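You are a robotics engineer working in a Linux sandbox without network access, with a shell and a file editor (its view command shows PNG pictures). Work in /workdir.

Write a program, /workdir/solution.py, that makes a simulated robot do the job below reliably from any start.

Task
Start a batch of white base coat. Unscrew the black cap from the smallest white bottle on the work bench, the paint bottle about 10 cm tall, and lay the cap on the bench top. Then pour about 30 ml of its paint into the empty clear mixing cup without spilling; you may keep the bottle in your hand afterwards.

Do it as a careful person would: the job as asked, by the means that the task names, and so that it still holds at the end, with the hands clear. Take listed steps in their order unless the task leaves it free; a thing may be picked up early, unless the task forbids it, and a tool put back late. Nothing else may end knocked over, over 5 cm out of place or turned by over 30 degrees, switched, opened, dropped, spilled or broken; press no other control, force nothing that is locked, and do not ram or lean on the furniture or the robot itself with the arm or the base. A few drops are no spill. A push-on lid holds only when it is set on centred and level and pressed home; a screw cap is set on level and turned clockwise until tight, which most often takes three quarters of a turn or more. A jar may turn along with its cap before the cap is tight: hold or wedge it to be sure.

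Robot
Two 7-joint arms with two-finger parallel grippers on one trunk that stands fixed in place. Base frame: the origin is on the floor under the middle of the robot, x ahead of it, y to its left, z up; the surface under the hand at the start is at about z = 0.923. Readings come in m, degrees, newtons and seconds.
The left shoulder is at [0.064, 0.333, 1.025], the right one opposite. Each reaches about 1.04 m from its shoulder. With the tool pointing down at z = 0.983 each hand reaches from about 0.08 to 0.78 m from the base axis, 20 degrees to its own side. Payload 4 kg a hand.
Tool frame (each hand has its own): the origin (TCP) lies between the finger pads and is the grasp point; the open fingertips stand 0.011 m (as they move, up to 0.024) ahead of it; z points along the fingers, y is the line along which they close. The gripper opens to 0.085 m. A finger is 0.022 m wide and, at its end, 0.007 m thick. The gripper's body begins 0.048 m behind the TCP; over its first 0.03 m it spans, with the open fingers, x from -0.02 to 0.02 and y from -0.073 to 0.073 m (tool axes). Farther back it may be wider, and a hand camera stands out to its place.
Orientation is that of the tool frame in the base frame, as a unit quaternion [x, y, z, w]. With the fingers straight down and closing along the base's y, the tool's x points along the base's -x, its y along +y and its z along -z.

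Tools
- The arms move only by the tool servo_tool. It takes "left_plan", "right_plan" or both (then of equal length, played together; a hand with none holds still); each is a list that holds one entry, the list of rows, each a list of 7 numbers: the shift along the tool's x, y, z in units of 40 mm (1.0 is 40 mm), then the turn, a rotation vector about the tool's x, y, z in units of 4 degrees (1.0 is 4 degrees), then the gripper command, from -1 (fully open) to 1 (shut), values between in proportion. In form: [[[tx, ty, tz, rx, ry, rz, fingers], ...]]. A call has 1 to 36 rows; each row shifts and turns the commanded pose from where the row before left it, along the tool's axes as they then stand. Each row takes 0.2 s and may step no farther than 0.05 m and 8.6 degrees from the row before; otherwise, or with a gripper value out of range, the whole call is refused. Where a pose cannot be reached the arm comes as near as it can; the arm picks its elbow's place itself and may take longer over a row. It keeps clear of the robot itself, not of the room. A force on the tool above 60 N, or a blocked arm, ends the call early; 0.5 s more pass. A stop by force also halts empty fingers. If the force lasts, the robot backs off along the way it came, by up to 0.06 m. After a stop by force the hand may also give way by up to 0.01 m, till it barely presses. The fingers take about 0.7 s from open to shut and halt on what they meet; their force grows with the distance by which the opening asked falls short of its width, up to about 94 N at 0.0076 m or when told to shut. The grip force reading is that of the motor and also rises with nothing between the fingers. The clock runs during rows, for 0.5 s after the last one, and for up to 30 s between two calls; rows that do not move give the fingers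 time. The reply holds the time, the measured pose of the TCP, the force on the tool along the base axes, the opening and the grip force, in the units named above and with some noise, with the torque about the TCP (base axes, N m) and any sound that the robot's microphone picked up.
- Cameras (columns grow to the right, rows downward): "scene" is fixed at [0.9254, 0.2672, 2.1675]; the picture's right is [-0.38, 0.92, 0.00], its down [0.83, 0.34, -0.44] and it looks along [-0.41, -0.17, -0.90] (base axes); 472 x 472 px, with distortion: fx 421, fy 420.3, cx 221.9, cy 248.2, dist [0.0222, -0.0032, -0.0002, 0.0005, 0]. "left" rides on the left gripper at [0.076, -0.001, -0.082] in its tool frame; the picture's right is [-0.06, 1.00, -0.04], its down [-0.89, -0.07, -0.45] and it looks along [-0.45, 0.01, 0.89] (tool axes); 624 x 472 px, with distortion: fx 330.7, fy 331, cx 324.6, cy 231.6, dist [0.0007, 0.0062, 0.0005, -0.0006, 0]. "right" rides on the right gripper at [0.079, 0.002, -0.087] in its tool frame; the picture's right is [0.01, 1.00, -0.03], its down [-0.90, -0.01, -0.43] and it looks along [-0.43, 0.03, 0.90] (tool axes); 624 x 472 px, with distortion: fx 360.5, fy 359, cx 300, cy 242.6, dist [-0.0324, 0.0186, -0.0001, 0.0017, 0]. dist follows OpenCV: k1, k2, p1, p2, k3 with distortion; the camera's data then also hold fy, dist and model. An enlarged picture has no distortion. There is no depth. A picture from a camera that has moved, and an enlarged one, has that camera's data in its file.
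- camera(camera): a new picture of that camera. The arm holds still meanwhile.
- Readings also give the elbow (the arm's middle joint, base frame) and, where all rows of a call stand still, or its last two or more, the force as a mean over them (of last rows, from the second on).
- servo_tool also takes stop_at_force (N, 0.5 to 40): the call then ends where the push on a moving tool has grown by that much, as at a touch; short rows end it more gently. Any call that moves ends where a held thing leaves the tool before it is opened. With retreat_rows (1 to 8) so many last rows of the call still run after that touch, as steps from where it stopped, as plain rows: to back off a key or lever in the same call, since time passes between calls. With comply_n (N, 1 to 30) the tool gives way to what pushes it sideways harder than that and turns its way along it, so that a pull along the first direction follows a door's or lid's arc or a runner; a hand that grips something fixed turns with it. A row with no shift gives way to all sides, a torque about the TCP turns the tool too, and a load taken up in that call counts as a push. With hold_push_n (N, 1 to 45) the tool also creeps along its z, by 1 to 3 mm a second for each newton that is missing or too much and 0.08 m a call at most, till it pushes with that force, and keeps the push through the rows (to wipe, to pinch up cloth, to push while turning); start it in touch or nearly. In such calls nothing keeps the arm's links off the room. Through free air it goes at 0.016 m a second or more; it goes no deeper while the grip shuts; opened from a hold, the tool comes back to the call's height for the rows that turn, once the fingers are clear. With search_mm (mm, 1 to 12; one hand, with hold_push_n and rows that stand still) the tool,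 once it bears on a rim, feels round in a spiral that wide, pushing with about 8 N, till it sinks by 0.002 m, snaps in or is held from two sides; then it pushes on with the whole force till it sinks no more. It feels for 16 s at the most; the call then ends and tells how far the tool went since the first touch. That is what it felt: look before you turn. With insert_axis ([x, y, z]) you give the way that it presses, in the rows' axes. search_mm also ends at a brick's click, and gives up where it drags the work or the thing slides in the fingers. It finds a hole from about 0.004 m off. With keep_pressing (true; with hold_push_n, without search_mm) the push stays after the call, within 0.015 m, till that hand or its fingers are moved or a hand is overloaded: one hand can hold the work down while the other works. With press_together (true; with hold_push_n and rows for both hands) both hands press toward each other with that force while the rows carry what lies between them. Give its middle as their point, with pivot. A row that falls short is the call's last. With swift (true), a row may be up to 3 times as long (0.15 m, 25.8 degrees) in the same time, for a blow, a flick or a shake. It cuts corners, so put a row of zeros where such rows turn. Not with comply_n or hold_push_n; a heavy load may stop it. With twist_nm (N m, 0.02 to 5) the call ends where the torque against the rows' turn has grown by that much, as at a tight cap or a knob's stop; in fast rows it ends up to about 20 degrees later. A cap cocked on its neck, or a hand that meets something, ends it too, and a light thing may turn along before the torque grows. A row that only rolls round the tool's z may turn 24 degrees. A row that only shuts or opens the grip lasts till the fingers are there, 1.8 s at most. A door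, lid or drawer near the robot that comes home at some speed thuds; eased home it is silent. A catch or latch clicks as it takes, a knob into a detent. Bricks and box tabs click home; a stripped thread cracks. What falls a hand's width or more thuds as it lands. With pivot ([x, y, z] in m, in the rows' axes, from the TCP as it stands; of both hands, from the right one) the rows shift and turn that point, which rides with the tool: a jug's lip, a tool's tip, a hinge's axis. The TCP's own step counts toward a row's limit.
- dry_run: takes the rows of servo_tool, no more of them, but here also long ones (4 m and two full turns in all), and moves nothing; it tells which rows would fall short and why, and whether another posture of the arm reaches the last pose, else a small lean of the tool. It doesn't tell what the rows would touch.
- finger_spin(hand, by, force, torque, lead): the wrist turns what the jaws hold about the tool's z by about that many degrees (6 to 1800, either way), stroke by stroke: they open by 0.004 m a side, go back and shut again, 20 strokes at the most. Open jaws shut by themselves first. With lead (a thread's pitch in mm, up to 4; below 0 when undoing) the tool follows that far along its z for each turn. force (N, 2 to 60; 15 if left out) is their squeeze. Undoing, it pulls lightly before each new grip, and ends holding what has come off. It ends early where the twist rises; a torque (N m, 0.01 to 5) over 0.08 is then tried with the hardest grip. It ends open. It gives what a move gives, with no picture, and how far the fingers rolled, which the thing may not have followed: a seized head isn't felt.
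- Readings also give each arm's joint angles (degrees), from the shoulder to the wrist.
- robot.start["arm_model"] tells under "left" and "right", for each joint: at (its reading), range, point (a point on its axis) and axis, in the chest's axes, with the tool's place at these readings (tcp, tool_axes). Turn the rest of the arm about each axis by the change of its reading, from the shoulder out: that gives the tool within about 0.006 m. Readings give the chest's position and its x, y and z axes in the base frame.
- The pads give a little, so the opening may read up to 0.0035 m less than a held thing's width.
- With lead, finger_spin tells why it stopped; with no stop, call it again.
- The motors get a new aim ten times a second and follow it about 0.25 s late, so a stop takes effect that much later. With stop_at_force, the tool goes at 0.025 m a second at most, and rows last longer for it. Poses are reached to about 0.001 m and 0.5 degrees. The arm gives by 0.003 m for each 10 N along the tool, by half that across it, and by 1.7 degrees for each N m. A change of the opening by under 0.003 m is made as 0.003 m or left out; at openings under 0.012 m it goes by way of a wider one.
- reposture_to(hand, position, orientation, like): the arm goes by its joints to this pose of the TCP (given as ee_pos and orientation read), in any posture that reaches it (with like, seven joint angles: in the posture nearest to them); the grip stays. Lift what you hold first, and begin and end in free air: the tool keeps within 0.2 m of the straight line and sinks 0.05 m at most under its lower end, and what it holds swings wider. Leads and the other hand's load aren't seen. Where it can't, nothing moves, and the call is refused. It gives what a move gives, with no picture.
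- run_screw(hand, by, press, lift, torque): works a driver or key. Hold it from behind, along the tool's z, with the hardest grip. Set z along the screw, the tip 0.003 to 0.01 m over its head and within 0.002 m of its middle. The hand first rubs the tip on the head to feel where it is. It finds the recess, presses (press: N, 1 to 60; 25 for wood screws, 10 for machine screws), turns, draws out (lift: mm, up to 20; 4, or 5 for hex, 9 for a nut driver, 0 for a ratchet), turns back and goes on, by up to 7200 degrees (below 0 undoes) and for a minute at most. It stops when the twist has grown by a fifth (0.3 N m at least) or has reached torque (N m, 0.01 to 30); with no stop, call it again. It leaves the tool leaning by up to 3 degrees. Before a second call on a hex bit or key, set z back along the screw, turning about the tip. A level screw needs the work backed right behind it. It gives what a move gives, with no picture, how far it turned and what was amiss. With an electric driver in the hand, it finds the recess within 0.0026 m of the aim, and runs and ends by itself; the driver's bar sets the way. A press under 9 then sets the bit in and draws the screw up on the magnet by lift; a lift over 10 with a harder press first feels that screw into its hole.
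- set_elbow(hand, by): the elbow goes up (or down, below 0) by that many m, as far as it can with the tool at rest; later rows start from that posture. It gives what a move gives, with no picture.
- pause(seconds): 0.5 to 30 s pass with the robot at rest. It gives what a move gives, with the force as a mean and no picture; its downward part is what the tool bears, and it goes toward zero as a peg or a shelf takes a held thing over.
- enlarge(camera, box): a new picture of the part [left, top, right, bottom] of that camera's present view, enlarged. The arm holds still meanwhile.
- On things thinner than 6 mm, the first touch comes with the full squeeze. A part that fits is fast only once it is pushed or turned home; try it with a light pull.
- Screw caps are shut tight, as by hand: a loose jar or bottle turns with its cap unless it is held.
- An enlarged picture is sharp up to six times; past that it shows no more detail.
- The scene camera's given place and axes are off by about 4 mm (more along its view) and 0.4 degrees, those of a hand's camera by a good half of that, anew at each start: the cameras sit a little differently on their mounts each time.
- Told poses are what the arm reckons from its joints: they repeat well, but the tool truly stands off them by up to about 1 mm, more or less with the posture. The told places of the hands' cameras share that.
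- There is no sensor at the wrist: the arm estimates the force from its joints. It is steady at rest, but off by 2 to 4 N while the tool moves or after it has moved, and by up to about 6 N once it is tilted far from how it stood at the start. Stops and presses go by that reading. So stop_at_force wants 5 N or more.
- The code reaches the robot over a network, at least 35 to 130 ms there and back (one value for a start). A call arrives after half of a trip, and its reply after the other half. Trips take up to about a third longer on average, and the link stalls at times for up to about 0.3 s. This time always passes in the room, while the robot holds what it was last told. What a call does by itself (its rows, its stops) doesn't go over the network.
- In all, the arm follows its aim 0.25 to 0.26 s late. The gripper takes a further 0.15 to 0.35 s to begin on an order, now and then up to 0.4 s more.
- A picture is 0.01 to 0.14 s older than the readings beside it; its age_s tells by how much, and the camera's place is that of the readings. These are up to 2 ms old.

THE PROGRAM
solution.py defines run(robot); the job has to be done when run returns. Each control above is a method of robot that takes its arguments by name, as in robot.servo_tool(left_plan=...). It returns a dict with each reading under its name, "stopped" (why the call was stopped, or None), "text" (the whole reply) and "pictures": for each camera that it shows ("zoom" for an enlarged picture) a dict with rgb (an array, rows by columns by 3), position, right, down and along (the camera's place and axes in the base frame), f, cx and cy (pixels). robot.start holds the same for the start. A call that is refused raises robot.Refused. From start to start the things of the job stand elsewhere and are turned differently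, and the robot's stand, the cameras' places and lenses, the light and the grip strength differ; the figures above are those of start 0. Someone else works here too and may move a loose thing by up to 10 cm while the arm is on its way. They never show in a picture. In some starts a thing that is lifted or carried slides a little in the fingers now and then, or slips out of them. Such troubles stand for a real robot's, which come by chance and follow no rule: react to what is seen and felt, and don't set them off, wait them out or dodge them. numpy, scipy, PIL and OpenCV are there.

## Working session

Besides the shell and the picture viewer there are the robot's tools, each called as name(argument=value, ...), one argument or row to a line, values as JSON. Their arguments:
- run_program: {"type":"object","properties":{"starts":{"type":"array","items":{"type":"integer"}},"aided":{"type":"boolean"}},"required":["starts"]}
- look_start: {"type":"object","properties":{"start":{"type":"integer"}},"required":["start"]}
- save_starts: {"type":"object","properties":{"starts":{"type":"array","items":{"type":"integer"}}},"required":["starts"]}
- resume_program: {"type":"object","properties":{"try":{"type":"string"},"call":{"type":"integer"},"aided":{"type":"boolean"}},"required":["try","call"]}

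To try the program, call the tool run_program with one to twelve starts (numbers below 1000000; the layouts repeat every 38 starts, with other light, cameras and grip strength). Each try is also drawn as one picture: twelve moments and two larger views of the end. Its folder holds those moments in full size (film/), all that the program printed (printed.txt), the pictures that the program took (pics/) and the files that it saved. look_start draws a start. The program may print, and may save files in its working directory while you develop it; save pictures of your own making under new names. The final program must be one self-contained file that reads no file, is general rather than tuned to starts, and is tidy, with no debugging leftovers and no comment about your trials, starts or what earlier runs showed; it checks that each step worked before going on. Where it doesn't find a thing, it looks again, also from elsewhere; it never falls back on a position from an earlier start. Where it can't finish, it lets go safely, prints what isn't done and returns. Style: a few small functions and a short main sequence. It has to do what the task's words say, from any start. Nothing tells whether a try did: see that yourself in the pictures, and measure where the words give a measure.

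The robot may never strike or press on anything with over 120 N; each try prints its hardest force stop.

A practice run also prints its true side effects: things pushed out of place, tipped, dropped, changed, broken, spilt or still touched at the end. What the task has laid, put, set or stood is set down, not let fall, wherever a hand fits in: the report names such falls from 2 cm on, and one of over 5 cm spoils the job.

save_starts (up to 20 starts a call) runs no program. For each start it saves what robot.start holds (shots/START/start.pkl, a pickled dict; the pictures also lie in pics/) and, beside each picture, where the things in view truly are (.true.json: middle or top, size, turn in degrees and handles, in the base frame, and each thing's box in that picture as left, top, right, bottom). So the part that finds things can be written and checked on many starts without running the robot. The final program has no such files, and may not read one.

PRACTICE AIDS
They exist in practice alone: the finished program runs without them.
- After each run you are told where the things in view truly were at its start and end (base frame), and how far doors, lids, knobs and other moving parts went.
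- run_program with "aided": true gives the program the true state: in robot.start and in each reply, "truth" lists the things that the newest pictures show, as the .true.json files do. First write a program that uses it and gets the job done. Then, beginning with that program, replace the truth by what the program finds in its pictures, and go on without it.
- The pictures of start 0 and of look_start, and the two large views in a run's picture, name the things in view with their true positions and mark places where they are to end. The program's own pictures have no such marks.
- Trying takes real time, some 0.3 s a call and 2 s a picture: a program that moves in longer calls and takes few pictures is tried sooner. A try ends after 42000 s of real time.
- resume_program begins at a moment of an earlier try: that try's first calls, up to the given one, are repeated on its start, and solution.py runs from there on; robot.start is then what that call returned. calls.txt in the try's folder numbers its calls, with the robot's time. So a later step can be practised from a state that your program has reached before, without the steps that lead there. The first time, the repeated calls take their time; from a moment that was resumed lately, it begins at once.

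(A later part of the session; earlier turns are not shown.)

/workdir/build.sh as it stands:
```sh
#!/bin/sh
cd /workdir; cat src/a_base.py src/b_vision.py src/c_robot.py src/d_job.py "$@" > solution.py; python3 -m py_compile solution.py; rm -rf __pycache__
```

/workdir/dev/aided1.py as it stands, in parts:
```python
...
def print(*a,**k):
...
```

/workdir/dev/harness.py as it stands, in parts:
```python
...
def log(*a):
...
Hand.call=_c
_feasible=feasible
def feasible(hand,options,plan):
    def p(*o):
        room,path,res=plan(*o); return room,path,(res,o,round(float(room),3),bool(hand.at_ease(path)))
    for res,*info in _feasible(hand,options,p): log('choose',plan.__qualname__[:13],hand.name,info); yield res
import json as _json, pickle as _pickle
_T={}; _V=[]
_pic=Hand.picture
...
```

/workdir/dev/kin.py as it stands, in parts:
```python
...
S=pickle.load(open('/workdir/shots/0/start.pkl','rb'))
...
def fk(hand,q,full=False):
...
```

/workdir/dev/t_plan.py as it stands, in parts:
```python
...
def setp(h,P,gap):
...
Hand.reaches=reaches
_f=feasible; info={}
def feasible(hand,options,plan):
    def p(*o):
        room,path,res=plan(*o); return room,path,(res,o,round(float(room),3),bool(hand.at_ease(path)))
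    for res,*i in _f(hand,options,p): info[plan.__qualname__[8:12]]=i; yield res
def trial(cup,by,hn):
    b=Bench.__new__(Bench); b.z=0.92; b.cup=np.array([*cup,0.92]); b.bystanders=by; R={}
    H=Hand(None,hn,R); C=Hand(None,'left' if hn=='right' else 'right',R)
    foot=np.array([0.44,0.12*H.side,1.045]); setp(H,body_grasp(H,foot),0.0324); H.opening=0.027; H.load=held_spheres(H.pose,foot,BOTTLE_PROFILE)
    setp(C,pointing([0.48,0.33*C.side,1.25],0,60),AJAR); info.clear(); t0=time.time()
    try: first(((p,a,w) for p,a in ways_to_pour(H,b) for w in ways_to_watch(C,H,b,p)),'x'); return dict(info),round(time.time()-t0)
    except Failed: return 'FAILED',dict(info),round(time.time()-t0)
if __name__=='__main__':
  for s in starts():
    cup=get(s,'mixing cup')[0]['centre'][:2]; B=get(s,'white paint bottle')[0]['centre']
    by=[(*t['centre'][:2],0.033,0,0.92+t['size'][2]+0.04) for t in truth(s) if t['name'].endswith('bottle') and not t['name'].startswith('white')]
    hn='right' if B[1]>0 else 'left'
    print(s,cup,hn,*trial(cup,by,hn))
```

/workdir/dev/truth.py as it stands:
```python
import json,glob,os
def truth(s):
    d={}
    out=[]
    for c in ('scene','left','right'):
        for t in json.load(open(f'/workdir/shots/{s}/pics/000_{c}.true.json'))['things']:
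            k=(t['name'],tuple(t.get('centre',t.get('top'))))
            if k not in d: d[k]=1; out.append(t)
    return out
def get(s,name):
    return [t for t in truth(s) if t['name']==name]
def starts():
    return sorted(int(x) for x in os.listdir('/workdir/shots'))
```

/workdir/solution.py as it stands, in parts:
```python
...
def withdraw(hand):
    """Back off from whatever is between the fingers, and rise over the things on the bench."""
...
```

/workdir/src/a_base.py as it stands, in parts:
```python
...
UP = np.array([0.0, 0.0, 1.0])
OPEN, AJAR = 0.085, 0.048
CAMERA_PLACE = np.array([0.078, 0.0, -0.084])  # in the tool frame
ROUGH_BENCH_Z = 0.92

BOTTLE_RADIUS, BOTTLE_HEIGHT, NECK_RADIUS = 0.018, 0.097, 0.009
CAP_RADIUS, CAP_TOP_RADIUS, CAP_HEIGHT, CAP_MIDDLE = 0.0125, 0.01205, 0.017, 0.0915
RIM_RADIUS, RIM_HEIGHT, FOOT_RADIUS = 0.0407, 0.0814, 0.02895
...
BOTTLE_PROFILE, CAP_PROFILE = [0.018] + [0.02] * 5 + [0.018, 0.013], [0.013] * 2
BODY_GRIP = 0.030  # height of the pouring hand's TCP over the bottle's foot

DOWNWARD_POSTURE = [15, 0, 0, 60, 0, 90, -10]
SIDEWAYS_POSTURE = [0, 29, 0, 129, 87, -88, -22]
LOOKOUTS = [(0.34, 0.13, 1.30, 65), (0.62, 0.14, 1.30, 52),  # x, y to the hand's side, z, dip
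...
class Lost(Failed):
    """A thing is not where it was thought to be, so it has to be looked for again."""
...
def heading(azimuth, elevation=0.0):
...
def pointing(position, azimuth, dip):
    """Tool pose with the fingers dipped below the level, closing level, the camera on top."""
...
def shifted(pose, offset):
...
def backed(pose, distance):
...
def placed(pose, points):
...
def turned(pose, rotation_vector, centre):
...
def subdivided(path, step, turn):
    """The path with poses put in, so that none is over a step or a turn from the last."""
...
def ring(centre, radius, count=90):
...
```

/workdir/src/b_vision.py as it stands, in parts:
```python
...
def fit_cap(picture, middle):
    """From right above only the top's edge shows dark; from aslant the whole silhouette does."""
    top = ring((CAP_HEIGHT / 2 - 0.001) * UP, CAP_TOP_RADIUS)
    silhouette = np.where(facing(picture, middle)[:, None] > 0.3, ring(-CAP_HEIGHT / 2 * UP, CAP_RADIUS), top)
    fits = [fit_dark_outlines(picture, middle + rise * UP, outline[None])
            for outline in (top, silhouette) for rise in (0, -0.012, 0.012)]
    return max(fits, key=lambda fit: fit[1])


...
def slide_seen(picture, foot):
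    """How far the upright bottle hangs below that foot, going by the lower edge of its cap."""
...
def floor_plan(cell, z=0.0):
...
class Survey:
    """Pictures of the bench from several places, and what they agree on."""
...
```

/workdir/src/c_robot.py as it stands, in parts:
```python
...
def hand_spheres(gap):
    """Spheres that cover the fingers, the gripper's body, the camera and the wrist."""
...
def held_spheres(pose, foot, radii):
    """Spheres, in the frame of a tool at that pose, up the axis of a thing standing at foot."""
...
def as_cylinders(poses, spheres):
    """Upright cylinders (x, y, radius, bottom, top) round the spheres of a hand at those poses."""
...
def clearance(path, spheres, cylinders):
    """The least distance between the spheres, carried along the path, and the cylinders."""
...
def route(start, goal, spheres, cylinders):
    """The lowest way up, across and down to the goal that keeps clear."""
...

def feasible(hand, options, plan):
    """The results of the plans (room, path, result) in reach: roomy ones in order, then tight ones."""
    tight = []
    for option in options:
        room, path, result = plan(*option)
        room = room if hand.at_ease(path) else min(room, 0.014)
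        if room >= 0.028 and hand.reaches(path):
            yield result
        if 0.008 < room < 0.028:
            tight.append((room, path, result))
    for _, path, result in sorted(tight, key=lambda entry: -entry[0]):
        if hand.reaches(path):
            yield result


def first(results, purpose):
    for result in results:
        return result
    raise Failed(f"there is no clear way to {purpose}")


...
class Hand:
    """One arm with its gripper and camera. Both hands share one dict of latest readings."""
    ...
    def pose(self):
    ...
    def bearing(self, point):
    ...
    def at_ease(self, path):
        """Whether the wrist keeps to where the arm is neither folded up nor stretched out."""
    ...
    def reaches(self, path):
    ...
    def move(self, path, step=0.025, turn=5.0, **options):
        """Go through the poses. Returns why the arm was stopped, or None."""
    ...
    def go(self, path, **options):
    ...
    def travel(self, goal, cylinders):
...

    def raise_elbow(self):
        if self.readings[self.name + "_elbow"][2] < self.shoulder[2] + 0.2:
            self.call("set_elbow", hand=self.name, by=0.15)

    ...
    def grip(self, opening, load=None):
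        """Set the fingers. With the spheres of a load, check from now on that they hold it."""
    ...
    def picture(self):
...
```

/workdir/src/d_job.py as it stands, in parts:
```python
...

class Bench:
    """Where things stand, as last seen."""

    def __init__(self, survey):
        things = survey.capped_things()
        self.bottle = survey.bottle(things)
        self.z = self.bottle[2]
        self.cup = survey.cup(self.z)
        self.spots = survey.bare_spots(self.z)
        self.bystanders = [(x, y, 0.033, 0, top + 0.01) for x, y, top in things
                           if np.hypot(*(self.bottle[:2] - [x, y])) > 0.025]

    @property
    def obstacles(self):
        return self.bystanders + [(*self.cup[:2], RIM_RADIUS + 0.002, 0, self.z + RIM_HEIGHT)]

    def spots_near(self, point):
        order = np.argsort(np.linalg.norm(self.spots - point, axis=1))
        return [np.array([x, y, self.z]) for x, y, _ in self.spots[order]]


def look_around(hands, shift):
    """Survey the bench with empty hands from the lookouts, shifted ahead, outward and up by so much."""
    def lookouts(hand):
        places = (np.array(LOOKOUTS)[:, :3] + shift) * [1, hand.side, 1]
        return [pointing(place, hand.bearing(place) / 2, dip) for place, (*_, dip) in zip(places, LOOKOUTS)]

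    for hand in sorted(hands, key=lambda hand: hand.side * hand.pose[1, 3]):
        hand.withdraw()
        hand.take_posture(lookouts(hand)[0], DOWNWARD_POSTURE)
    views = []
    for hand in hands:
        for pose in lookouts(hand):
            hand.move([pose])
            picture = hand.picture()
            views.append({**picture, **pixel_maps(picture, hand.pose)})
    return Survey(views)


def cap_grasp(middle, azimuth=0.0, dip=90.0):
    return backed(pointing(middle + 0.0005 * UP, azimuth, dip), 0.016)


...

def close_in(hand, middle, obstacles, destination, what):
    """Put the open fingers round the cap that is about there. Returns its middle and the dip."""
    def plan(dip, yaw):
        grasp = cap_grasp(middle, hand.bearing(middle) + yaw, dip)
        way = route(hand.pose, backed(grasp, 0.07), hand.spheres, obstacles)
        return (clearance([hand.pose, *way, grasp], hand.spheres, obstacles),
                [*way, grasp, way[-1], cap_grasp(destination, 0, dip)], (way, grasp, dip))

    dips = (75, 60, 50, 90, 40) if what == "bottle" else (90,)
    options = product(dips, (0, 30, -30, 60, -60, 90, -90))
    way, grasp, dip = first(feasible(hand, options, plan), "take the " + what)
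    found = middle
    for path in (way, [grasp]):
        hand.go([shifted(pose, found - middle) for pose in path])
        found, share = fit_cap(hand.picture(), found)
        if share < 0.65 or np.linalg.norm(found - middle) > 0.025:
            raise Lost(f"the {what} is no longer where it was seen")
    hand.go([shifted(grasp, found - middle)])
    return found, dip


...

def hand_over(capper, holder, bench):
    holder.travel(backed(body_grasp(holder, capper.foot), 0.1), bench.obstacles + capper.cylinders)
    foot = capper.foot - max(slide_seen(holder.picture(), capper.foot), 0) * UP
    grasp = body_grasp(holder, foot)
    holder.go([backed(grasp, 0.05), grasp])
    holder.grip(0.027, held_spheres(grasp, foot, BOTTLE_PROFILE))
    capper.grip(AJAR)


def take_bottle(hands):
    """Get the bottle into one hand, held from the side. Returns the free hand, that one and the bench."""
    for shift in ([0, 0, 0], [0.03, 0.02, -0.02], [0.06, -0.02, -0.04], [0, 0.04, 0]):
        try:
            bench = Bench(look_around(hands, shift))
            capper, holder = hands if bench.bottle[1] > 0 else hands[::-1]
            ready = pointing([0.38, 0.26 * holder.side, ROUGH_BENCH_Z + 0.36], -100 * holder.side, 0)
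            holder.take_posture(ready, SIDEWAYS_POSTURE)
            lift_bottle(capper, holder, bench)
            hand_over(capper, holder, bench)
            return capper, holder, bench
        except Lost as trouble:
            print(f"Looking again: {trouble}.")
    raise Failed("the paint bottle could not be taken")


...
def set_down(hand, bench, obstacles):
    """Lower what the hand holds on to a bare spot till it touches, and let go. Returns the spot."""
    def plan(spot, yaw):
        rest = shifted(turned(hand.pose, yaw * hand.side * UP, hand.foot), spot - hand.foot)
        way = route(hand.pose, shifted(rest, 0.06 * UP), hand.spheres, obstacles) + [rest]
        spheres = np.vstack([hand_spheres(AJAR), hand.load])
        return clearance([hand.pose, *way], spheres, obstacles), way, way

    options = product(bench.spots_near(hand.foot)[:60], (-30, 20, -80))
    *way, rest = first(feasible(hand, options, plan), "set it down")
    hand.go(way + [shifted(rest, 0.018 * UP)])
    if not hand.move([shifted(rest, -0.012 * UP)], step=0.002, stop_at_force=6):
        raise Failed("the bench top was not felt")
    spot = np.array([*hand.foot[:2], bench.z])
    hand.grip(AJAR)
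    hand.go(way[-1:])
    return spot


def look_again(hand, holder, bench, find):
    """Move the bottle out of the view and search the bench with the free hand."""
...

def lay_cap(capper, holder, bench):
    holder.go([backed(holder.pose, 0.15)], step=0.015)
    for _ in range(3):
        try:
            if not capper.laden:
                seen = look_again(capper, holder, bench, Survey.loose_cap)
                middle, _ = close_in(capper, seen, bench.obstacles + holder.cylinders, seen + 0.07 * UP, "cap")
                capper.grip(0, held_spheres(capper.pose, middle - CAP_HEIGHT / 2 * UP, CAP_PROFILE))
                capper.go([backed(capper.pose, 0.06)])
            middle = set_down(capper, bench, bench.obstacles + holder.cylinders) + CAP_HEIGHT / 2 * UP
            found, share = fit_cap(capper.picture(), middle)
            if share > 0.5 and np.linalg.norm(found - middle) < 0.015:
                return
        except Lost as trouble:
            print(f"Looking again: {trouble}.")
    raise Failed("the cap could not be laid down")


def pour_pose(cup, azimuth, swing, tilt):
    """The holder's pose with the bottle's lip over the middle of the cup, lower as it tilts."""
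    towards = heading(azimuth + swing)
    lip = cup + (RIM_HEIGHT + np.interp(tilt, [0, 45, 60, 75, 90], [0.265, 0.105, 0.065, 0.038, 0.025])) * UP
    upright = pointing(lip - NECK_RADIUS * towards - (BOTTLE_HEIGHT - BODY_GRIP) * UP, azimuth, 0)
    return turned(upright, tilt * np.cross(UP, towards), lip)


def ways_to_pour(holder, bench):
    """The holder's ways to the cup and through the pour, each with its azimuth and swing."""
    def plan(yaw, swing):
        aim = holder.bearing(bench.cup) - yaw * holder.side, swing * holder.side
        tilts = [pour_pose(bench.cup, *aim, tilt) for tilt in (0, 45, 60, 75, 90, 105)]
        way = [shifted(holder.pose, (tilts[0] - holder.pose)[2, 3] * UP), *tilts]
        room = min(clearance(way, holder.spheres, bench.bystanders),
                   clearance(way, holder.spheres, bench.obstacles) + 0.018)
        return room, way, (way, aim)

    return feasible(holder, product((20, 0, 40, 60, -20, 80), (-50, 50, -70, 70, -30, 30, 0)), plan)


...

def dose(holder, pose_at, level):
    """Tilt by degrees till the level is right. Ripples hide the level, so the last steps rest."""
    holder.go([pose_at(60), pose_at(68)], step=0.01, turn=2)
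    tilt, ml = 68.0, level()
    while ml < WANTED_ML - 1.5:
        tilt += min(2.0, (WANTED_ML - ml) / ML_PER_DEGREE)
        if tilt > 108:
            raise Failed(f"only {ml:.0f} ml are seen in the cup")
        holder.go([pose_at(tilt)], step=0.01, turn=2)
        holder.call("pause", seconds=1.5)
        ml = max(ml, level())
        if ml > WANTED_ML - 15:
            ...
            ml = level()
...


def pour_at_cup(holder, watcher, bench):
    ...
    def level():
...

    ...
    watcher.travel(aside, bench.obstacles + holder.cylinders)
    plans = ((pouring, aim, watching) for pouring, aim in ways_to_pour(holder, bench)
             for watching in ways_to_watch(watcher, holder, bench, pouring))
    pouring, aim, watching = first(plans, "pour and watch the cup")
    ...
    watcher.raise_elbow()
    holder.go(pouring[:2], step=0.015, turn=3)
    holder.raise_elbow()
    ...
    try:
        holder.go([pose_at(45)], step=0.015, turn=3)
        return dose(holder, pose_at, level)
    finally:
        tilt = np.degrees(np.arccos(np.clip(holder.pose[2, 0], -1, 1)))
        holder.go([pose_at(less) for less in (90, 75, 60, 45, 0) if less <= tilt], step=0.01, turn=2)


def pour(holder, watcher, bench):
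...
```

```bash
cd /workdir && python3 - <<'EOF'
s=open('src/d_job.py').read()
s=s.replace("[0.265, 0.105, 0.065, 0.038, 0.025]","[0.3, 0.11, 0.074, 0.044, 0.026]").replace("(20, 0, 40, 60, -20, 80), (-50, 50, -70, 70, -30, 30, 0)","(20, 0, 40, 60, -20, 80, 100), (-30, 30, 0, -50, 50, -70, 70)")
s=s.replace("0.033, 0, top + 0.01)","0.033, 0, top - 0.005)").replace("max(slide_seen(holder.picture(), capper.foot), 0) * UP","max(slide_seen(holder.picture(), capper.foot) - FINGER_SHADOW, 0) * UP")
open('src/d_job.py','w').write(s)
s=open('src/a_base.py').read()
s=s.replace("\nDOWNWARD_POSTURE","FINGER_SHADOW = 0.005  # fingers on the cap make it look so much longer\n\nDOWNWARD_POSTURE")
open('src/a_base.py','w').write(s)
s=open('src/b_vision.py').read()
s=s.replace("ring(-CAP_HEIGHT / 2 * UP, CAP_RADIUS), top)","top * [1, 1, -1.07], top)")
open('src/b_vision.py','w').write(s)
EOF
cd dev; sed -i "s/t\['size'\]\[2\]+0.04/t['size'][2]+0.025/; s/foot=np.array(\[0.44,0.12/foot=np.array([0.39,0.12/" t_plan.py; python3 t_plan.py; python3 t_cap3.py | cut -c1-80
```

```text
0 [0.388, -0.031] left {'pour': [(20, -30), 0.031, True], 'watc': [(0, 0.31, 40), 0.066, True]} 0
1 [0.817, -0.081] right FAILED {} 0
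2 [0.808, -0.044] right {'pour': [(20, -50), 0.028, True], 'watc': [(0, 0.31, -5), 0.035, True]} 0
3 [0.396, 0.212] right {'pour': [(20, -30), 0.028, True], 'watc': [(0, 0.31, 40), 0.042, True]} 0
4 [0.389, -0.029] left {'pour': [(20, -30), 0.031, True], 'watc': [(0, 0.31, 40), 0.066, True]} 0
5 [0.689, 0.113] left {'pour': [(60, -30), 0.02, True], 'watc': [(0, 0.31, 40), 0.066, True]} 0
6 [0.359, 0.098] left {'pour': [(40, -30), 0.031, True], 'watc': [(0, 0.31, 40), 0.066, True]} 0
7 [0.717, 0.099] left {'pour': [(-20, 30), 0.023, True], 'watc': [(0, 0.31, 40), 0.035, True]} 0
8 [0.382, -0.096] left {'pour': [(20, -30), 0.031, True], 'watc': [(0, 0.31, 40), 0.066, True]} 0
9 [0.298, 0.012] left {'pour': [(40, -30), 0.031, True], 'watc': [(0, 0.31, 40), 0.065, True]} 0
10 [0.676, 0.098] left FAILED {} 0
11 [0.727, 0.095] left {'pour': [(60, -30), 0.024, True], 'watc': [(0, 0.31, 40), 0.066, True]} 0
12 [0.614, 0.048] left {'pour': [(20, -30), 0.031, True], 'watc': [(0, 0.31, 40), 0.066, True]} 0
13 [0.719, 0.087] left {'pour': [(20, -30), 0.031, True], 'watc': [(0, 0.31, 40), 0.065, True]} 0
14 [0.78, -0.119] right {'pour': [(60, -30), 0.017, True], 'watc': [(0, 0.31, 40), 0.066, True]} 0
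15 [0.742, 0.107] right {'pour': [(20, -50), 0.028, True], 'watc': [(0, 0.46, 55), 0.031, True]} 0
16 [0.716, -0.092] right {'pour': [(60, -30), 0.015, True], 'watc': [(0, 0.31, 40), 0.066, True]} 0
17 [0.361, -0.028] left {'pour': [(40, -30), 0.031, True], 'watc': [(0, 0.31, 40), 0.066, True]} 0
18 [0.386, 0.114] left {'pour': [(40, -30), 0.031, True], 'watc': [(0, 0.31, 40), 0.066, True]} 0
19 [0.624, 0.077] left {'pour': [(80, 0), 0.022, True], 'watc': [(0, 0.31, 40), 0.044, True]} 0
010_start14 8 [-1.5  0.7 -2.3] [2.9 2.9 2.9 2.8 2.8 2.8 2.8 2.9] [1.0, 1.0, 1.0,
010_start14 9 [-0.7  0.4 -0.9] [1.2 1.3 1.3 1.2 1.3 1.4 1.3 1.3] [1.0, 1.0, 1.0,
010_start14 12 [-0.4  0.9 -0.8] [1.3 1.2 1.3 1.2 1.3 1.2 1.3 1.2] [0.99, 0.99, 0
010_start14 17 [-0.5  0.9 -1. ] [1.4 1.3 1.2 1.1 1.1 1.4 1.1 1.2] [0.99, 0.99, 0
010_start14 18 [ 0.   0.3 -0.1] [0.4 0.5 0.4 0.4 0.4 0.4 0.4 0.5] [1.0, 1.0, 1.0
010_start2 8 [-0.7 -0.6  1.2] [1.5 1.5 1.5 1.5 1.5 1.5 1.5 1.5] [0.99, 1.0, 0.99
010_start2 9 [-0.2 -0.5 -0. ] [0.6 0.5 0.5 0.5 0.5 0.5 0.5 0.5] [1.0, 1.0, 1.0, 
010_start2 12 [-0.3  0.3 -0.3] [0.5 0.4 0.4 0.5 0.4 0.4 0.5 0.4] [0.98, 0.97, 0.
```

```bash
cd /workdir && python3 - <<'EOF'
s=open('src/d_job.py').read()
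s=s.replace("np.interp(tilt, [0, 45, 60, 75, 90], [0.3, 0.11, 0.074, 0.044, 0.026])","np.interp(tilt, TILTS, LIP_OVER_RIM)").replace("for tilt in (0, 45, 60, 75, 90, 105)]","for tilt in TILTS]")
s=s.replace('''    holder.go([pose_at(60), pose_at(68)], step=0.01, turn=2)
    tilt, ml = 68.0, level()
''','''    tilt, ml = DRY_TILT, level()
    holder.go([pose_at(less) for less in TILTS if less <= tilt], step=0.01, turn=2)
''').replace('''        holder.go([pose_at(45)], step=0.015, turn=3)
''','').replace("for less in (90, 75, 60, 45, 0) if","for less in TILTS[::-1] if").replace("tilt > 108","tilt > TILTS[-1]")
open('src/d_job.py','w').write(s)
s=open('src/a_base.py').read()
s=s.replace("\nDOWNWARD_POSTURE","""
DRY_TILT = 68  # nothing runs out of the bottle yet
TILTS = (0, 25, 45, 60, DRY_TILT, 75, 90, 110)
LIP_OVER_RIM = (0.3, 0.25, 0.2, 0.12, 0.06, 0.044, 0.026, 0.026)

DOWNWARD_POSTURE""")
open('src/a_base.py','w').write(s)
EOF
cd dev; python3 t_plan.py | grep -v "(.0, -30), 0.031, True\], 'watc': \[(0, 0.31, 40)"; cat > t_plan3.py <<'EOF'
from t_plan import *
rng=np.random.default_rng(1); n=0
while n<150:
    sd=rng.choice([-1,1]); g=np.array([rng.uniform(0.5,0.7),sd*rng.uniform(0.05,0.18)]); r=g+[rng.uniform(-.03,.03),sd*0.21]; c=r+[0.08*sd,0.05*sd]
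    cup=np.array([rng.uniform(0.29,0.85),rng.uniform(-0.27,0.27)])
    if min(np.linalg.norm(cup-p) for p in (g,r,c))<0.085: continue
    by=[(*g,0.033,0,1.115),(*r,0.033,0,1.147),(*c,0.033,0,1.05)]; hn=rng.choice(['left','right']); n+=1
    t=trial(cup,by,hn)
    if t[0]=='FAILED' or min(v[1] for v in t[0].values())<0.02: print(cup,g,hn,*t)
EOF
python3 t_plan3.py
```

```text
1 [0.817, -0.081] right FAILED {} 0
2 [0.808, -0.044] right {'pour': [(20, -50), 0.028, True], 'watc': [(0, 0.46, -5), 0.048, True]} 0
3 [0.396, 0.212] right {'pour': [(20, -30), 0.03, True], 'watc': [(0, 0.31, 40), 0.042, True]} 0
5 [0.689, 0.113] left {'pour': [(60, -30), 0.02, True], 'watc': [(0, 0.31, 40), 0.066, True]} 0
7 [0.717, 0.099] left {'pour': [(-20, 30), 0.024, True], 'watc': [(0, 0.31, 40), 0.035, True]} 0
10 [0.676, 0.098] left FAILED {} 0
11 [0.727, 0.095] left {'pour': [(60, -30), 0.022, True], 'watc': [(0, 0.31, 40), 0.066, True]} 0
14 [0.78, -0.119] right {'pour': [(40, -30), 0.015, True], 'watc': [(0, 0.31, 40), 0.066, True]} 0
15 [0.742, 0.107] right {'pour': [(20, -50), 0.028, True], 'watc': [(0, 0.46, 55), 0.031, True]} 0
16 [0.716, -0.092] right {'pour': [(40, -30), 0.015, True], 'watc': [(0, 0.31, 40), 0.066, True]} 0
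19 [0.624, 0.077] left FAILED {} 0
[0.56 0.26] [0.55 0.15] left FAILED {} 0
[ 0.66 -0.04] [0.63 0.1 ] left {'pour': [(-20, 70), 0.013, True], 'watc': [(0, 0.31, 70), 0.03, True]} 0
[ 0.59 -0.03] [ 0.51 -0.07] right FAILED {} 0
[0.76 0.24] [0.69 0.15] right FAILED {} 0
[ 0.76 -0.17] [ 0.65 -0.07] right FAILED {} 0
[0.49 0.26] [0.56 0.12] left {'pour': [(40, 70), 0.017, True], 'watc': [(0, 0.31, 25), 0.029, True]} 0
[ 0.83 -0.13] [0.64 0.1 ] left {'pour': [(-20, 70), 0.028, True], 'watc': [(-22, 0.31, 70), 0.019, True]} 0
[0.81 0.22] [ 0.7  -0.06] right {'pour': [(-20, 70), 0.028, True], 'watc': [(22, 0.31, 70), 0.018, True]} 0
[0.76 0.21] [0.63 0.18] left FAILED {} 0
[ 0.69 -0.2 ] [ 0.69 -0.1 ] left FAILED {} 0
[0.83 0.11] [0.66 0.08] right FAILED {} 0
[ 0.77 -0.1 ] [ 0.69 -0.15] left {'pour': [(40, -70), 0.028, True], 'watc': [(0, 0.31, -20), 0.019, True]} 0
[0.69 0.15] [0.58 0.08] right FAILED {} 0
[ 0.47 -0.2 ] [ 0.51 -0.08] right {'pour': [(-20, 0), 0.012, False], 'watc': [(0, 0.31, 25), 0.031, True]} 0
[ 0.77 -0.1 ] [ 0.64 -0.09] right {'pour': [(40, -30), 0.011, True], 'watc': [(0, 0.31, 40), 0.066, True]} 0
[0.84 0.17] [0.63 0.06] right FAILED {} 0
[0.82 0.08] [0.62 0.06] left {'pour': [(40, -50), 0.012, True], 'watc': [(0, 0.31, 40), 0.066, True]} 0
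```

```bash
cd /workdir/dev; cat > t_plan4.py <<'EOF'
from t_plan import *
for s in (10,1):
    cup=np.array([*get(s,'mixing cup')[0]['centre'][:2],0.92]); B=get(s,'white paint bottle')[0]['centre']
    by=[(*t['centre'][:2],0.033,0,0.92+t['size'][2]+0.025) for t in truth(s) if t['name'].endswith('bottle') and not t['name'].startswith('white')]
    H=Hand(None,'right' if B[1]>0 else 'left',{}); foot=np.zeros(3); sp=np.vstack([hand_spheres(0.0324),held_spheres(pointing(foot+BODY_GRIP*UP,0,0),foot,BOTTLE_PROFILE)])
    print(s,cup,by[0])
    for yaw in (-60,-40,-20,0,20,40,60,80,100):
        o=[]
        for sw in (-70,-50,-30,0,30,50,70):
            way=[pour_pose(cup,H.bearing(cup)-yaw*H.side,sw*H.side,t) for t in TILTS]
            r=np.linalg.norm([backed(p,0.31)[:3,3]-H.shoulder for p in way],axis=1)
            o.append('%4d/%2d,%2d'%(clearance(way,sp,by)*1000,r[0]*100,r[-2]*100))
        print('%4d'%yaw,*o)
EOF
python3 t_plan4.py; python3 -c "
from kin import *
T,P,A=fk('left',[0]*7,True); print(P.round(3),T[:3,3]); print(S['arm_model']['left']['range'])
rng=np.random.default_rng(0); rg=np.array(S['arm_model']['left']['range']); m=[]
for i in range(4000):
    T=fk('left',rng.uniform(rg[:,0],rg[:,1])); m.append(np.linalg.norm(T[:3,3]-0.31*T[:3,2]-[.064,.333,1.025]))
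print(np.percentile(m,[90,99,100]))
"
```

```text
10 [0.68 0.1  0.92] (0.576, 0.145, 0.033, 0, 1.111)
 -60  -26/59,61  -18/59,70   -4/60,74    1/60,70    0/60,57  -27/61,52  -10/61,54
 -40  -28/50,51  -26/50,62  -26/50,69  -22/50,68  -26/50,56  -27/51,47  -27/51,45
 -20  -50/42,42  -46/42,55  -27/42,64  -26/42,67  -29/43,56  -46/43,46  -29/43,38
   0  -50/40,37  -50/39,48  -32/39,59  -21/39,67  -32/39,59  -50/39,48  -50/40,37
  20  -43/43,38  -50/43,46  -32/43,56  -26/42,67  -32/42,64  -50/42,55  -50/42,42
  40  -50/51,45  -34/51,47  -28/50,56  -26/50,68  -26/50,69  -26/50,62  -70/50,51
  60  -67/61,54  -25/61,52  -11/60,57   -8/60,70  -17/60,74  -26/59,70  -33/59,61
  80  -10/71,64  -26/71,59    0/71,61   11/70,72   11/70,79   -5/70,78  -20/69,71
 100   39/80,74   -5/80,67  -11/80,66   26/80,74   33/80,83   12/79,84   -4/79,80
1 [ 0.82 -0.08  0.92] (0.681, -0.092, 0.033, 0, 1.111)
 -60  -25/71,74  -11/71,83   -7/71,87   -2/72,82   -2/72,70  -25/72,64  -18/73,66
 -40  -50/61,64  -39/61,75  -17/61,82  -21/62,81  -22/62,68  -30/63,59  -30/63,57
 -20  -50/54,55  -50/54,67  -32/54,76  -16/54,79  -32/55,69  -50/55,58  -50/55,52
   0  -50/52,51  -44/52,61  -30/52,72  -18/51,79  -29/52,72  -50/52,61  -50/52,51
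  20  -29/55,52  -25/55,58  -13/55,69  -17/54,79  -11/54,76  -22/54,67  -46/54,55
  40  -50/63,57  -25/63,59    6/62,68    9/62,81    0/61,82  -15/61,75  -54/61,64
  60  -57/73,66  -10/72,64   13/72,70   32/72,82   28/71,87   10/71,83  -29/71,74
  80    6/83,77   13/83,71   14/83,73   47/82,84   53/82,92   32/82,91   10/82,84
 100   84/93,87   33/93,79   14/93,78   63/92,86   71/92,96   54/92,97   35/91,93
[[0.06  0.33  0.896]
 [0.06  0.335 1.025]
 [0.06  0.342 1.235]
 [0.06  0.335 1.446]
 [0.06  0.329 1.654]
 [0.06  0.329 1.76 ]
 [0.06  0.329 1.927]] [0.06019376 0.32875703 2.06944478]
[[-175.0, 175.0], [-126.0, 126.0], [-175.0, 175.0], [2.0, 145.0], [-175.0, 175.0], [-117.0, 117.0], [-175.0, 175.0]]
[0.72847416 0.73719939 0.74022341]
```

```bash
cd /workdir && python3 - <<'EOF'
s=open('src/c_robot.py').read()
a=s.index('def feasible'); b=s.index('def first')
s=s[:a]+'''def feasible(hand, plans):
    """The results of the plans (room, path, result) in reach: roomy ones in order, then tight ones."""
    tight = []
    for room, path, result in plans:
        room = room if hand.at_ease(path) else min(room, AMPLE_ROOM / 2)
        if room >= AMPLE_ROOM and hand.reaches(path):
            yield result
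        if LEAST_ROOM < room < AMPLE_ROOM:
            tight.append((room, path, result))
    for _, path, result in sorted(tight, key=lambda plan: -plan[0]):
        if hand.reaches(path):
            yield result


'''+s[b:]
open('src/c_robot.py','w').write(s)
s=open('src/a_base.py').read()
s=s.replace("75, 90, 110)","75, 90, 105)").replace("ROUGH_BENCH_Z = 0.92\n","ROUGH_BENCH_Z = 0.92\nLEAST_ROOM, AMPLE_ROOM = 0.006, 0.028\n")
open('src/a_base.py','w').write(s)

s=open('src/d_job.py').read()
def cut(a,b):
    global s
    i=s.index(a); j=s.index(b); t=s[i:j]; s=s[:i]+s[j:]; return t
cut('def pour_pose','def dose')
cut('def cap_grasp','def close_in')
bench=cut('class Bench','def look_around')
open('src/b_vision.py','a').write(bench)
plan='''# ---------------------------------------------------------------- planning

def cap_grasp(middle, azimuth=0.0, dip=90.0):
    return backed(pointing(middle + 0.0005 * UP, azimuth, dip), 0.016)


def body_grasp(hand, foot):
    return pointing(foot + BODY_GRIP * UP, -90 * hand.side, 0)


def bottle_hand_spheres():
    bottle = held_spheres(pointing(BODY_GRIP * UP, 0, 0), np.zeros(3), BOTTLE_PROFILE)
    return np.vstack([hand_spheres(2 * BOTTLE_RADIUS - 0.003), bottle])


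def pour_pose(cup, azimuth, swing, tilt):
    """The holder's pose with the bottle's lip over the middle of the cup, lower as it tilts."""
    towards = heading(azimuth + swing)
    lip = cup + (RIM_HEIGHT + np.interp(tilt, TILTS, LIP_OVER_RIM)) * UP
    upright = pointing(lip - NECK_RADIUS * towards - (BOTTLE_HEIGHT - BODY_GRIP) * UP, azimuth, 0)
    return turned(upright, tilt * np.cross(UP, towards), lip)


def meeting_place(capper, holder, bench):
    """Where the cap is to be for both hands to work on the bottle: over bare bench, if that can be."""
    def cost(foot):
        above, beside = backed(cap_grasp(foot + CAP_MIDDLE * UP), 0.04), body_grasp(holder, foot)
        room = min(clearance([backed(beside, 0.15), beside], hand_spheres(OPEN), bench.bystanders),
                   clearance([above], np.array([[0, 0, 0, 0.11]]), bench.bystanders))
        off_bare = np.linalg.norm((bench.spots - foot)[:, :2], axis=1).min(initial=1.0)
        return (100 * max(AMPLE_ROOM - room, 0) + 10 * (not capper.at_ease([above]))
                + off_bare + 0.2 * np.linalg.norm(foot - bench.bottle))

    feet = [np.array([x, y * capper.side, bench.z + 0.13])
            for x in np.arange(0.38, 0.51, 0.02) for y in np.arange(-0.06, 0.13, 0.02)]
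    return min(feet, key=cost) + CAP_MIDDLE * UP


def ways_to_take(hand, middle, obstacles, destination, dips=(75, 60, 50, 90, 40)):
    for dip, yaw in product(dips, (0, 30, -30, 60, -60, 90, -90)):
        grasp = cap_grasp(middle, hand.bearing(middle) + yaw, dip)
        way = route(hand.pose, backed(grasp, 0.07), hand.spheres, obstacles)
        yield (clearance([hand.pose, *way, grasp], hand.spheres, obstacles),
               [*way, grasp, way[-1], cap_grasp(destination, 0, dip)], (way, grasp, dip))


def ways_to_set_down(hand, bench, obstacles):
    spheres = np.vstack([hand_spheres(AJAR), hand.load])
    for spot, yaw in product(bench.spots_near(hand.foot)[:60], (-30, 20, -80)):
        rest = shifted(turned(hand.pose, yaw * hand.side * UP, hand.foot), spot - hand.foot)
        way = route(hand.pose, shifted(rest, 0.06 * UP), spheres, obstacles) + [rest]
        yield clearance([hand.pose, *way], spheres, obstacles), way, way


def ways_to_pour(holder, bench):
    spheres = bottle_hand_spheres()
    for yaw, swing in product((20, 0, 40, 60, -20, 80, 100, 30, 50, 70), (-30, 30, 0, -50, 50, -15, -70, 70)):
        aim = holder.bearing(bench.cup) - yaw * holder.side, swing * holder.side
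        way = [pour_pose(bench.cup, *aim, tilt) for tilt in TILTS]
        over_rim = clearance(way, spheres, bench.obstacles[-1:])
        yield min(clearance(way, spheres, bench.bystanders), 2.5 * over_rim), way, (way, aim)


def ways_to_watch(watcher, holder, bench, pouring):
    """Ways to poses from which the camera looks into the cup's side, clear of the pour."""
    busy = as_cylinders(subdivided([holder.pose, *pouring], 0.1, 30), holder.spheres)
    blinds = bench.bystanders + as_cylinders(pouring[-3:-1], holder.spheres)
    obstacles = bench.obstacles + holder.cylinders
    for squint, distance, yaw in product((0, 22, -22), (0.31, 0.38, 0.46), (40, 25, 55, 10, 70, -5, 85, -20)):
        azimuth = watcher.bearing(bench.cup) - yaw * watcher.side
        eye = bench.cup - distance * heading(azimuth, -40)
        post = pointing(eye, azimuth + squint, 26)
        post[:3, 3] = placed(post, -CAMERA_PLACE)
        way = route(watcher.pose, post, watcher.spheres, obstacles)
        sight = np.linspace([*bench.cup + 0.01 * UP, 0.03], [*eye, 0], 20)
        yield min(clearance([watcher.pose, *way], watcher.spheres, obstacles),
                  clearance([post], watcher.spheres, busy),
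                  clearance([np.eye(4)], sight, blinds) + 0.02), way, way


def share_out(hands, bench):
    """The hands as capper and holder, whichever way round leaves more room."""
    def most_room(hand, plans):
        return max((room for room, path, _ in plans if hand.at_ease(path)), default=0)

    def merit(pair):
        capper, holder = pair
        middle, meeting = bench.bottle + CAP_MIDDLE * UP, meeting_place(capper, holder, bench)
        return (min(most_room(capper, ways_to_take(capper, middle, bench.obstacles, meeting)),
                    most_room(holder, ways_to_pour(holder, bench)), AMPLE_ROOM),
                capper.side * bench.bottle[1])

    return max(hands, hands[::-1], key=merit)


'''
open('src/d_plan.py','w').write(plan)
cut('def close_in','def hand_over')
s=s.replace('def hand_over','''def close_in(hand, middle, plans, what):
    """Put the open fingers round the cap that is about there. Returns its middle and the dip."""
    way, grasp, dip = first(feasible(hand, plans), "take the " + what)
    found = middle
    for path in (way, [grasp]):
        hand.go([shifted(pose, found - middle) for pose in path])
        found, share = fit_cap(hand.picture(), found)
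        if share < 0.65 or np.linalg.norm(found - middle) > 0.025:
            raise Lost(f"the {what} is no longer where it was seen")
    hand.go([shifted(grasp, found - middle)])
    return found, dip


def lift_bottle(capper, holder, bench):
    middle, meeting = bench.bottle + CAP_MIDDLE * UP, meeting_place(capper, holder, bench)
    obstacles = bench.obstacles + holder.cylinders
    middle, dip = close_in(capper, middle, ways_to_take(capper, middle, obstacles, meeting), "bottle")
    bench.z = middle[2] - CAP_MIDDLE
    capper.grip(0, held_spheres(capper.pose, middle - CAP_MIDDLE * UP, BOTTLE_PROFILE))
    capper.go([shifted(capper.pose, 0.015 * UP), backed(capper.pose, 0.07)], step=0.015)
    capper.travel(cap_grasp(meeting, 0, dip), obstacles)


def hand_over''')
s=s.replace("hands if bench.bottle[1] > 0 else hands[::-1]","share_out(hands, bench)")
cut('    def plan(spot, yaw)','    *way, rest =')
s=s.replace('first(feasible(hand, options, plan), "set it down")','first(feasible(hand, ways_to_set_down(hand, bench, obstacles)), "set it down")')
cut('                seen = look_again','            middle = set_down')
s=s.replace('''            if not capper.laden:
''','''            if not capper.laden:
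                pick_up_cap(capper, holder, bench)
''').replace('def lay_cap','''def pick_up_cap(capper, holder, bench):
    seen = look_again(capper, holder, bench, Survey.loose_cap)
    plans = ways_to_take(capper, seen, bench.obstacles + holder.cylinders, seen + 0.07 * UP, dips=[90])
    middle, _ = close_in(capper, seen, plans, "cap")
    capper.grip(0, held_spheres(capper.pose, middle - CAP_HEIGHT / 2 * UP, CAP_PROFILE))
    capper.go([cap_grasp(middle + 0.07 * UP)])


def lay_cap''')
s=s.replace("for pouring, aim in ways_to_pour(holder, bench)","for pouring, aim in feasible(holder, ways_to_pour(holder, bench))").replace("in ways_to_watch(watcher, holder, bench, pouring))","in feasible(watcher, ways_to_watch(watcher, holder, bench, pouring)))")
s=s.replace('''    plans = ((pouring''','''    holder.go([shifted(holder.pose, (pour_pose(bench.cup, 0, 0, 0) - holder.pose)[2, 3] * UP)], step=0.015)
    plans = ((pouring''').replace("holder.go(pouring[:2], step","holder.go(pouring[:1], step")
open('src/e_job.py','w').write(s)
s=open('src/c_robot.py').read()
s=s.replace('''    def raise_elbow''','''    def withdraw(self):
        """Open, back off from whatever is between the fingers, and rise over the things on the bench."""
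        self.grip(OPEN)
        clear = backed(self.pose, 0.07 if self.pose[2, 3] < ROUGH_BENCH_Z + 0.26 else 0)
        self.move([clear, shifted(clear, max(ROUGH_BENCH_Z + 0.33 - clear[2, 3], 0) * UP)])

    def raise_elbow''')
open('src/c_robot.py','w').write(s)
h=open('dev/harness.py').read()
a=h.index('_feasible=feasible'); b=h.index('import json as')
h=h[:a]+'''_feasible=feasible
def feasible(hand,plans):
    def p():
        for room,path,res in plans:
            L=plans.gi_frame.f_locals; yield room,path,(res,{k:L[k] for k in ('dip','yaw','swing','squint','distance') if k in L},round(float(room),3),bool(hand.at_ease(path)))
    for res,*info in _feasible(hand,p()): log('choose',plans.__name__,hand.name,info); yield res
'''+h[b:]
open('dev/harness.py','w').write(h)
EOF
rm src/d_job.py; sed -i 's#cat src/a_base.py.*d_job.py#cat src/?_*.py#' build.sh; ./build.sh dev/harness.py
cd dev; echo "import sys,glob,json,time,pickle
exec(''.join(open(f).read() for f in sorted(glob.glob('/workdir/src/?_*.py'))))" > pre.py
for f in t_plan.py t_cap3.py t_sv.py; do sed -i "2s/.*/exec(open('\/workdir\/dev\/pre.py').read())/" $f; done
python3 - <<'EOF'
s=open('t_plan.py').read()
s=s[:s.index('_f=feasible')]+'''_f=feasible; info={}
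def feasible(hand,plans):
    def p():
        for room,path,res in plans:
            L=plans.gi_frame.f_locals; yield room,path,(res,[L[k] for k in ('dip','yaw','swing','squint','distance') if k in L],round(float(room),3),bool(hand.at_ease(path)))
    for res,*i in _f(hand,p()): info[plans.__name__[8:12]]=i; yield res
def trial(B,cup,by):
    b=Bench.__new__(Bench); b.z=0.92; b.cup=np.array([*cup,0.92]); b.bottle=np.array([*B,0.92]); b.bystanders=by; R={}
    b.spots=np.array([p for p in floor_plan(0.02,0.92).reshape(-1,3) if p[0]>0.33 and min(np.hypot(p[0]-o[0],p[1]-o[1])-o[2] for o in b.obstacles+[(*B,0.02)])>0.055])
    hands=[Hand(None,n,R) for n in ('left','right')]
    for h in hands: setp(h,pointing([0.43,0.28*h.side,1.36],0,58),OPEN)
    info.clear(); t0=time.time(); C,H=share_out(hands,b); t1=time.time()-t0
    try:
        setp(H,pointing([0.38,0.26*H.side,1.28],-100*H.side,0),OPEN); M=meeting_place(C,H,b)
        first(feasible(C,ways_to_take(C,b.bottle+CAP_MIDDLE*UP,b.obstacles+H.cylinders,M)),'take')
        foot=M-CAP_MIDDLE*UP+[0,0.15*H.side,0]; setp(H,body_grasp(H,foot),0.0324); H.opening=0.027; H.load=held_spheres(H.pose,foot,BOTTLE_PROFILE)
        setp(C,cap_grasp(M+0.04*UP),0.0244); C.opening=0; C.load=held_spheres(C.pose,M+0.0315*UP,CAP_PROFILE)
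        first(feasible(C,ways_to_set_down(C,b,b.obstacles+H.cylinders)),'set'); C.load=None
        setp(C,pointing([0.48,0.33*C.side,1.25],0,60),AJAR); setp(H,shifted(H.pose,0.154*UP),0.0324)
        first(((p,a,w) for p,a in feasible(H,ways_to_pour(H,b)) for w in feasible(C,ways_to_watch(C,H,b,p))),'x'); return dict(info),H.name,round(t1),round(time.time()-t0)
    except Failed: return 'FAILED',dict(info),H.name,round(time.time()-t0)
if __name__=='__main__':
  for s in starts():
    cup=get(s,'mixing cup')[0]['centre'][:2]; B=get(s,'white paint bottle')[0]['centre'][:2]
    by=[(*t['centre'][:2],0.033,0,0.92+t['size'][2]+0.025) for t in truth(s) if t['name'].endswith('bottle') and not t['name'].startswith('white')]
    t=trial(B,cup,by)
    if t[0]=='FAILED' or min(v[1] for v in t[0].values())<0.028 or (t[1]=='left')==(B[1]>0): print(s,*t)
  rng=np.random.default_rng(1); n=0
  while n<80:
    sd=rng.choice([-1,1]); g=np.array([rng.uniform(0.5,0.7),sd*rng.uniform(0.05,0.18)]); r=g+[rng.uniform(-.03,.03),sd*0.21]; c=r+[0.08*sd,0.05*sd]
    cup=np.array([rng.uniform(0.29,0.83),rng.uniform(-0.25,0.25)]); B=np.array([rng.uniform(0.33,0.8),rng.uniform(-0.25,0.25)])
    if min(np.linalg.norm(cup-p) for p in (g,r,c,B))<0.09 or min(np.linalg.norm(B-p) for p in (g,r,c))<0.08: continue
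    by=[(*g,0.033,0,1.115),(*r,0.033,0,1.147),(*c,0.033,0,1.05)]; n+=1
    t=trial(B,cup,by)
    if t[0]=='FAILED' or min(v[1] for v in t[0].values())<0.02: print(B,cup,g,*t)
'''
open('t_plan.py','w').write(s)
EOF
timeout 550 python3 t_plan.py | tr -d "' "
```

```text
1{take:[[75,0],0.143,True],set_:[[-30],0.048,True],pour:[[40,-70],0.024,True],watc:[[25,0,0.46],0.033,True]}left01
2{take:[[60,60],0.037,True],set_:[[-30],0.048,True],pour:[[0,50],0.025,True],watc:[[-20,0,0.31],0.009,True]}right11
10{take:[[60,0],0.046,True],set_:[[-30],0.048,True],pour:[[30,-70],0.024,True],watc:[[70,22,0.46],0.044,True]}right01
14{take:[[75,0],0.04,True],set_:[[-30],0.048,True],pour:[[40,-70],0.024,True],watc:[[25,0,0.46],0.037,True]}left01
15{take:[[60,-30],0.03,True],set_:[[20],0.05,True],pour:[[60,-30],0.032,True],watc:[[40,0,0.31],0.066,True]}left11
19{take:[[60,0],0.044,True],set_:[[-30],0.048,True],pour:[[60,-70],0.024,True],watc:[[25,0,0.46],0.029,True]}right11
[0.74-0.01][0.750.18][0.660.07]FAILED{take:[[50,30],0.029,True],set_:[[-30],0.048,True]}left1
[0.57-0.18][0.8-0.17][0.63-0.12]{take:[[40,30],0.011,True],set_:[[-30],0.048,True],pour:[[50,-30],0.03,True],watc:[[40,0,0.31],0.066,True]}right11
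[0.62-0.23][0.340.07][0.52-0.06]{take:[[90,60],0.018,True],set_:[[20],0.034,True],pour:[[40,-30],0.032,True],watc:[[40,0,0.46],0.048,True]}left11
[0.710.07][0.52-0.01][0.610.07]FAILED{}left1
[0.67-0.01][0.79-0.13][0.67-0.1]FAILED{take:[[50,-30],0.037,True],set_:[[-30],0.048,True]}right1
[0.71-0.11][0.640.22][0.650.11]{take:[[75,0],0.114,True],set_:[[-30],0.048,True],pour:[[-20,-15],0.014,True],watc:[[10,0,0.38],0.031,True]}left11
[0.67-0.23][0.34-0.09][0.57-0.18]{take:[[75,60],0.01,True],set_:[[-30],0.048,True],pour:[[20,-30],0.032,True],watc:[[40,0,0.31],0.066,True]}left11
[0.760.24][0.73-0.15][0.65-0.07]FAILED{take:[[75,0],0.209,True],set_:[[-30],0.048,True]}right1
[0.56-0.22][0.790.23][0.680.12]FAILED{take:[[75,0],0.268,True],set_:[[-30],0.048,True]}left1
```

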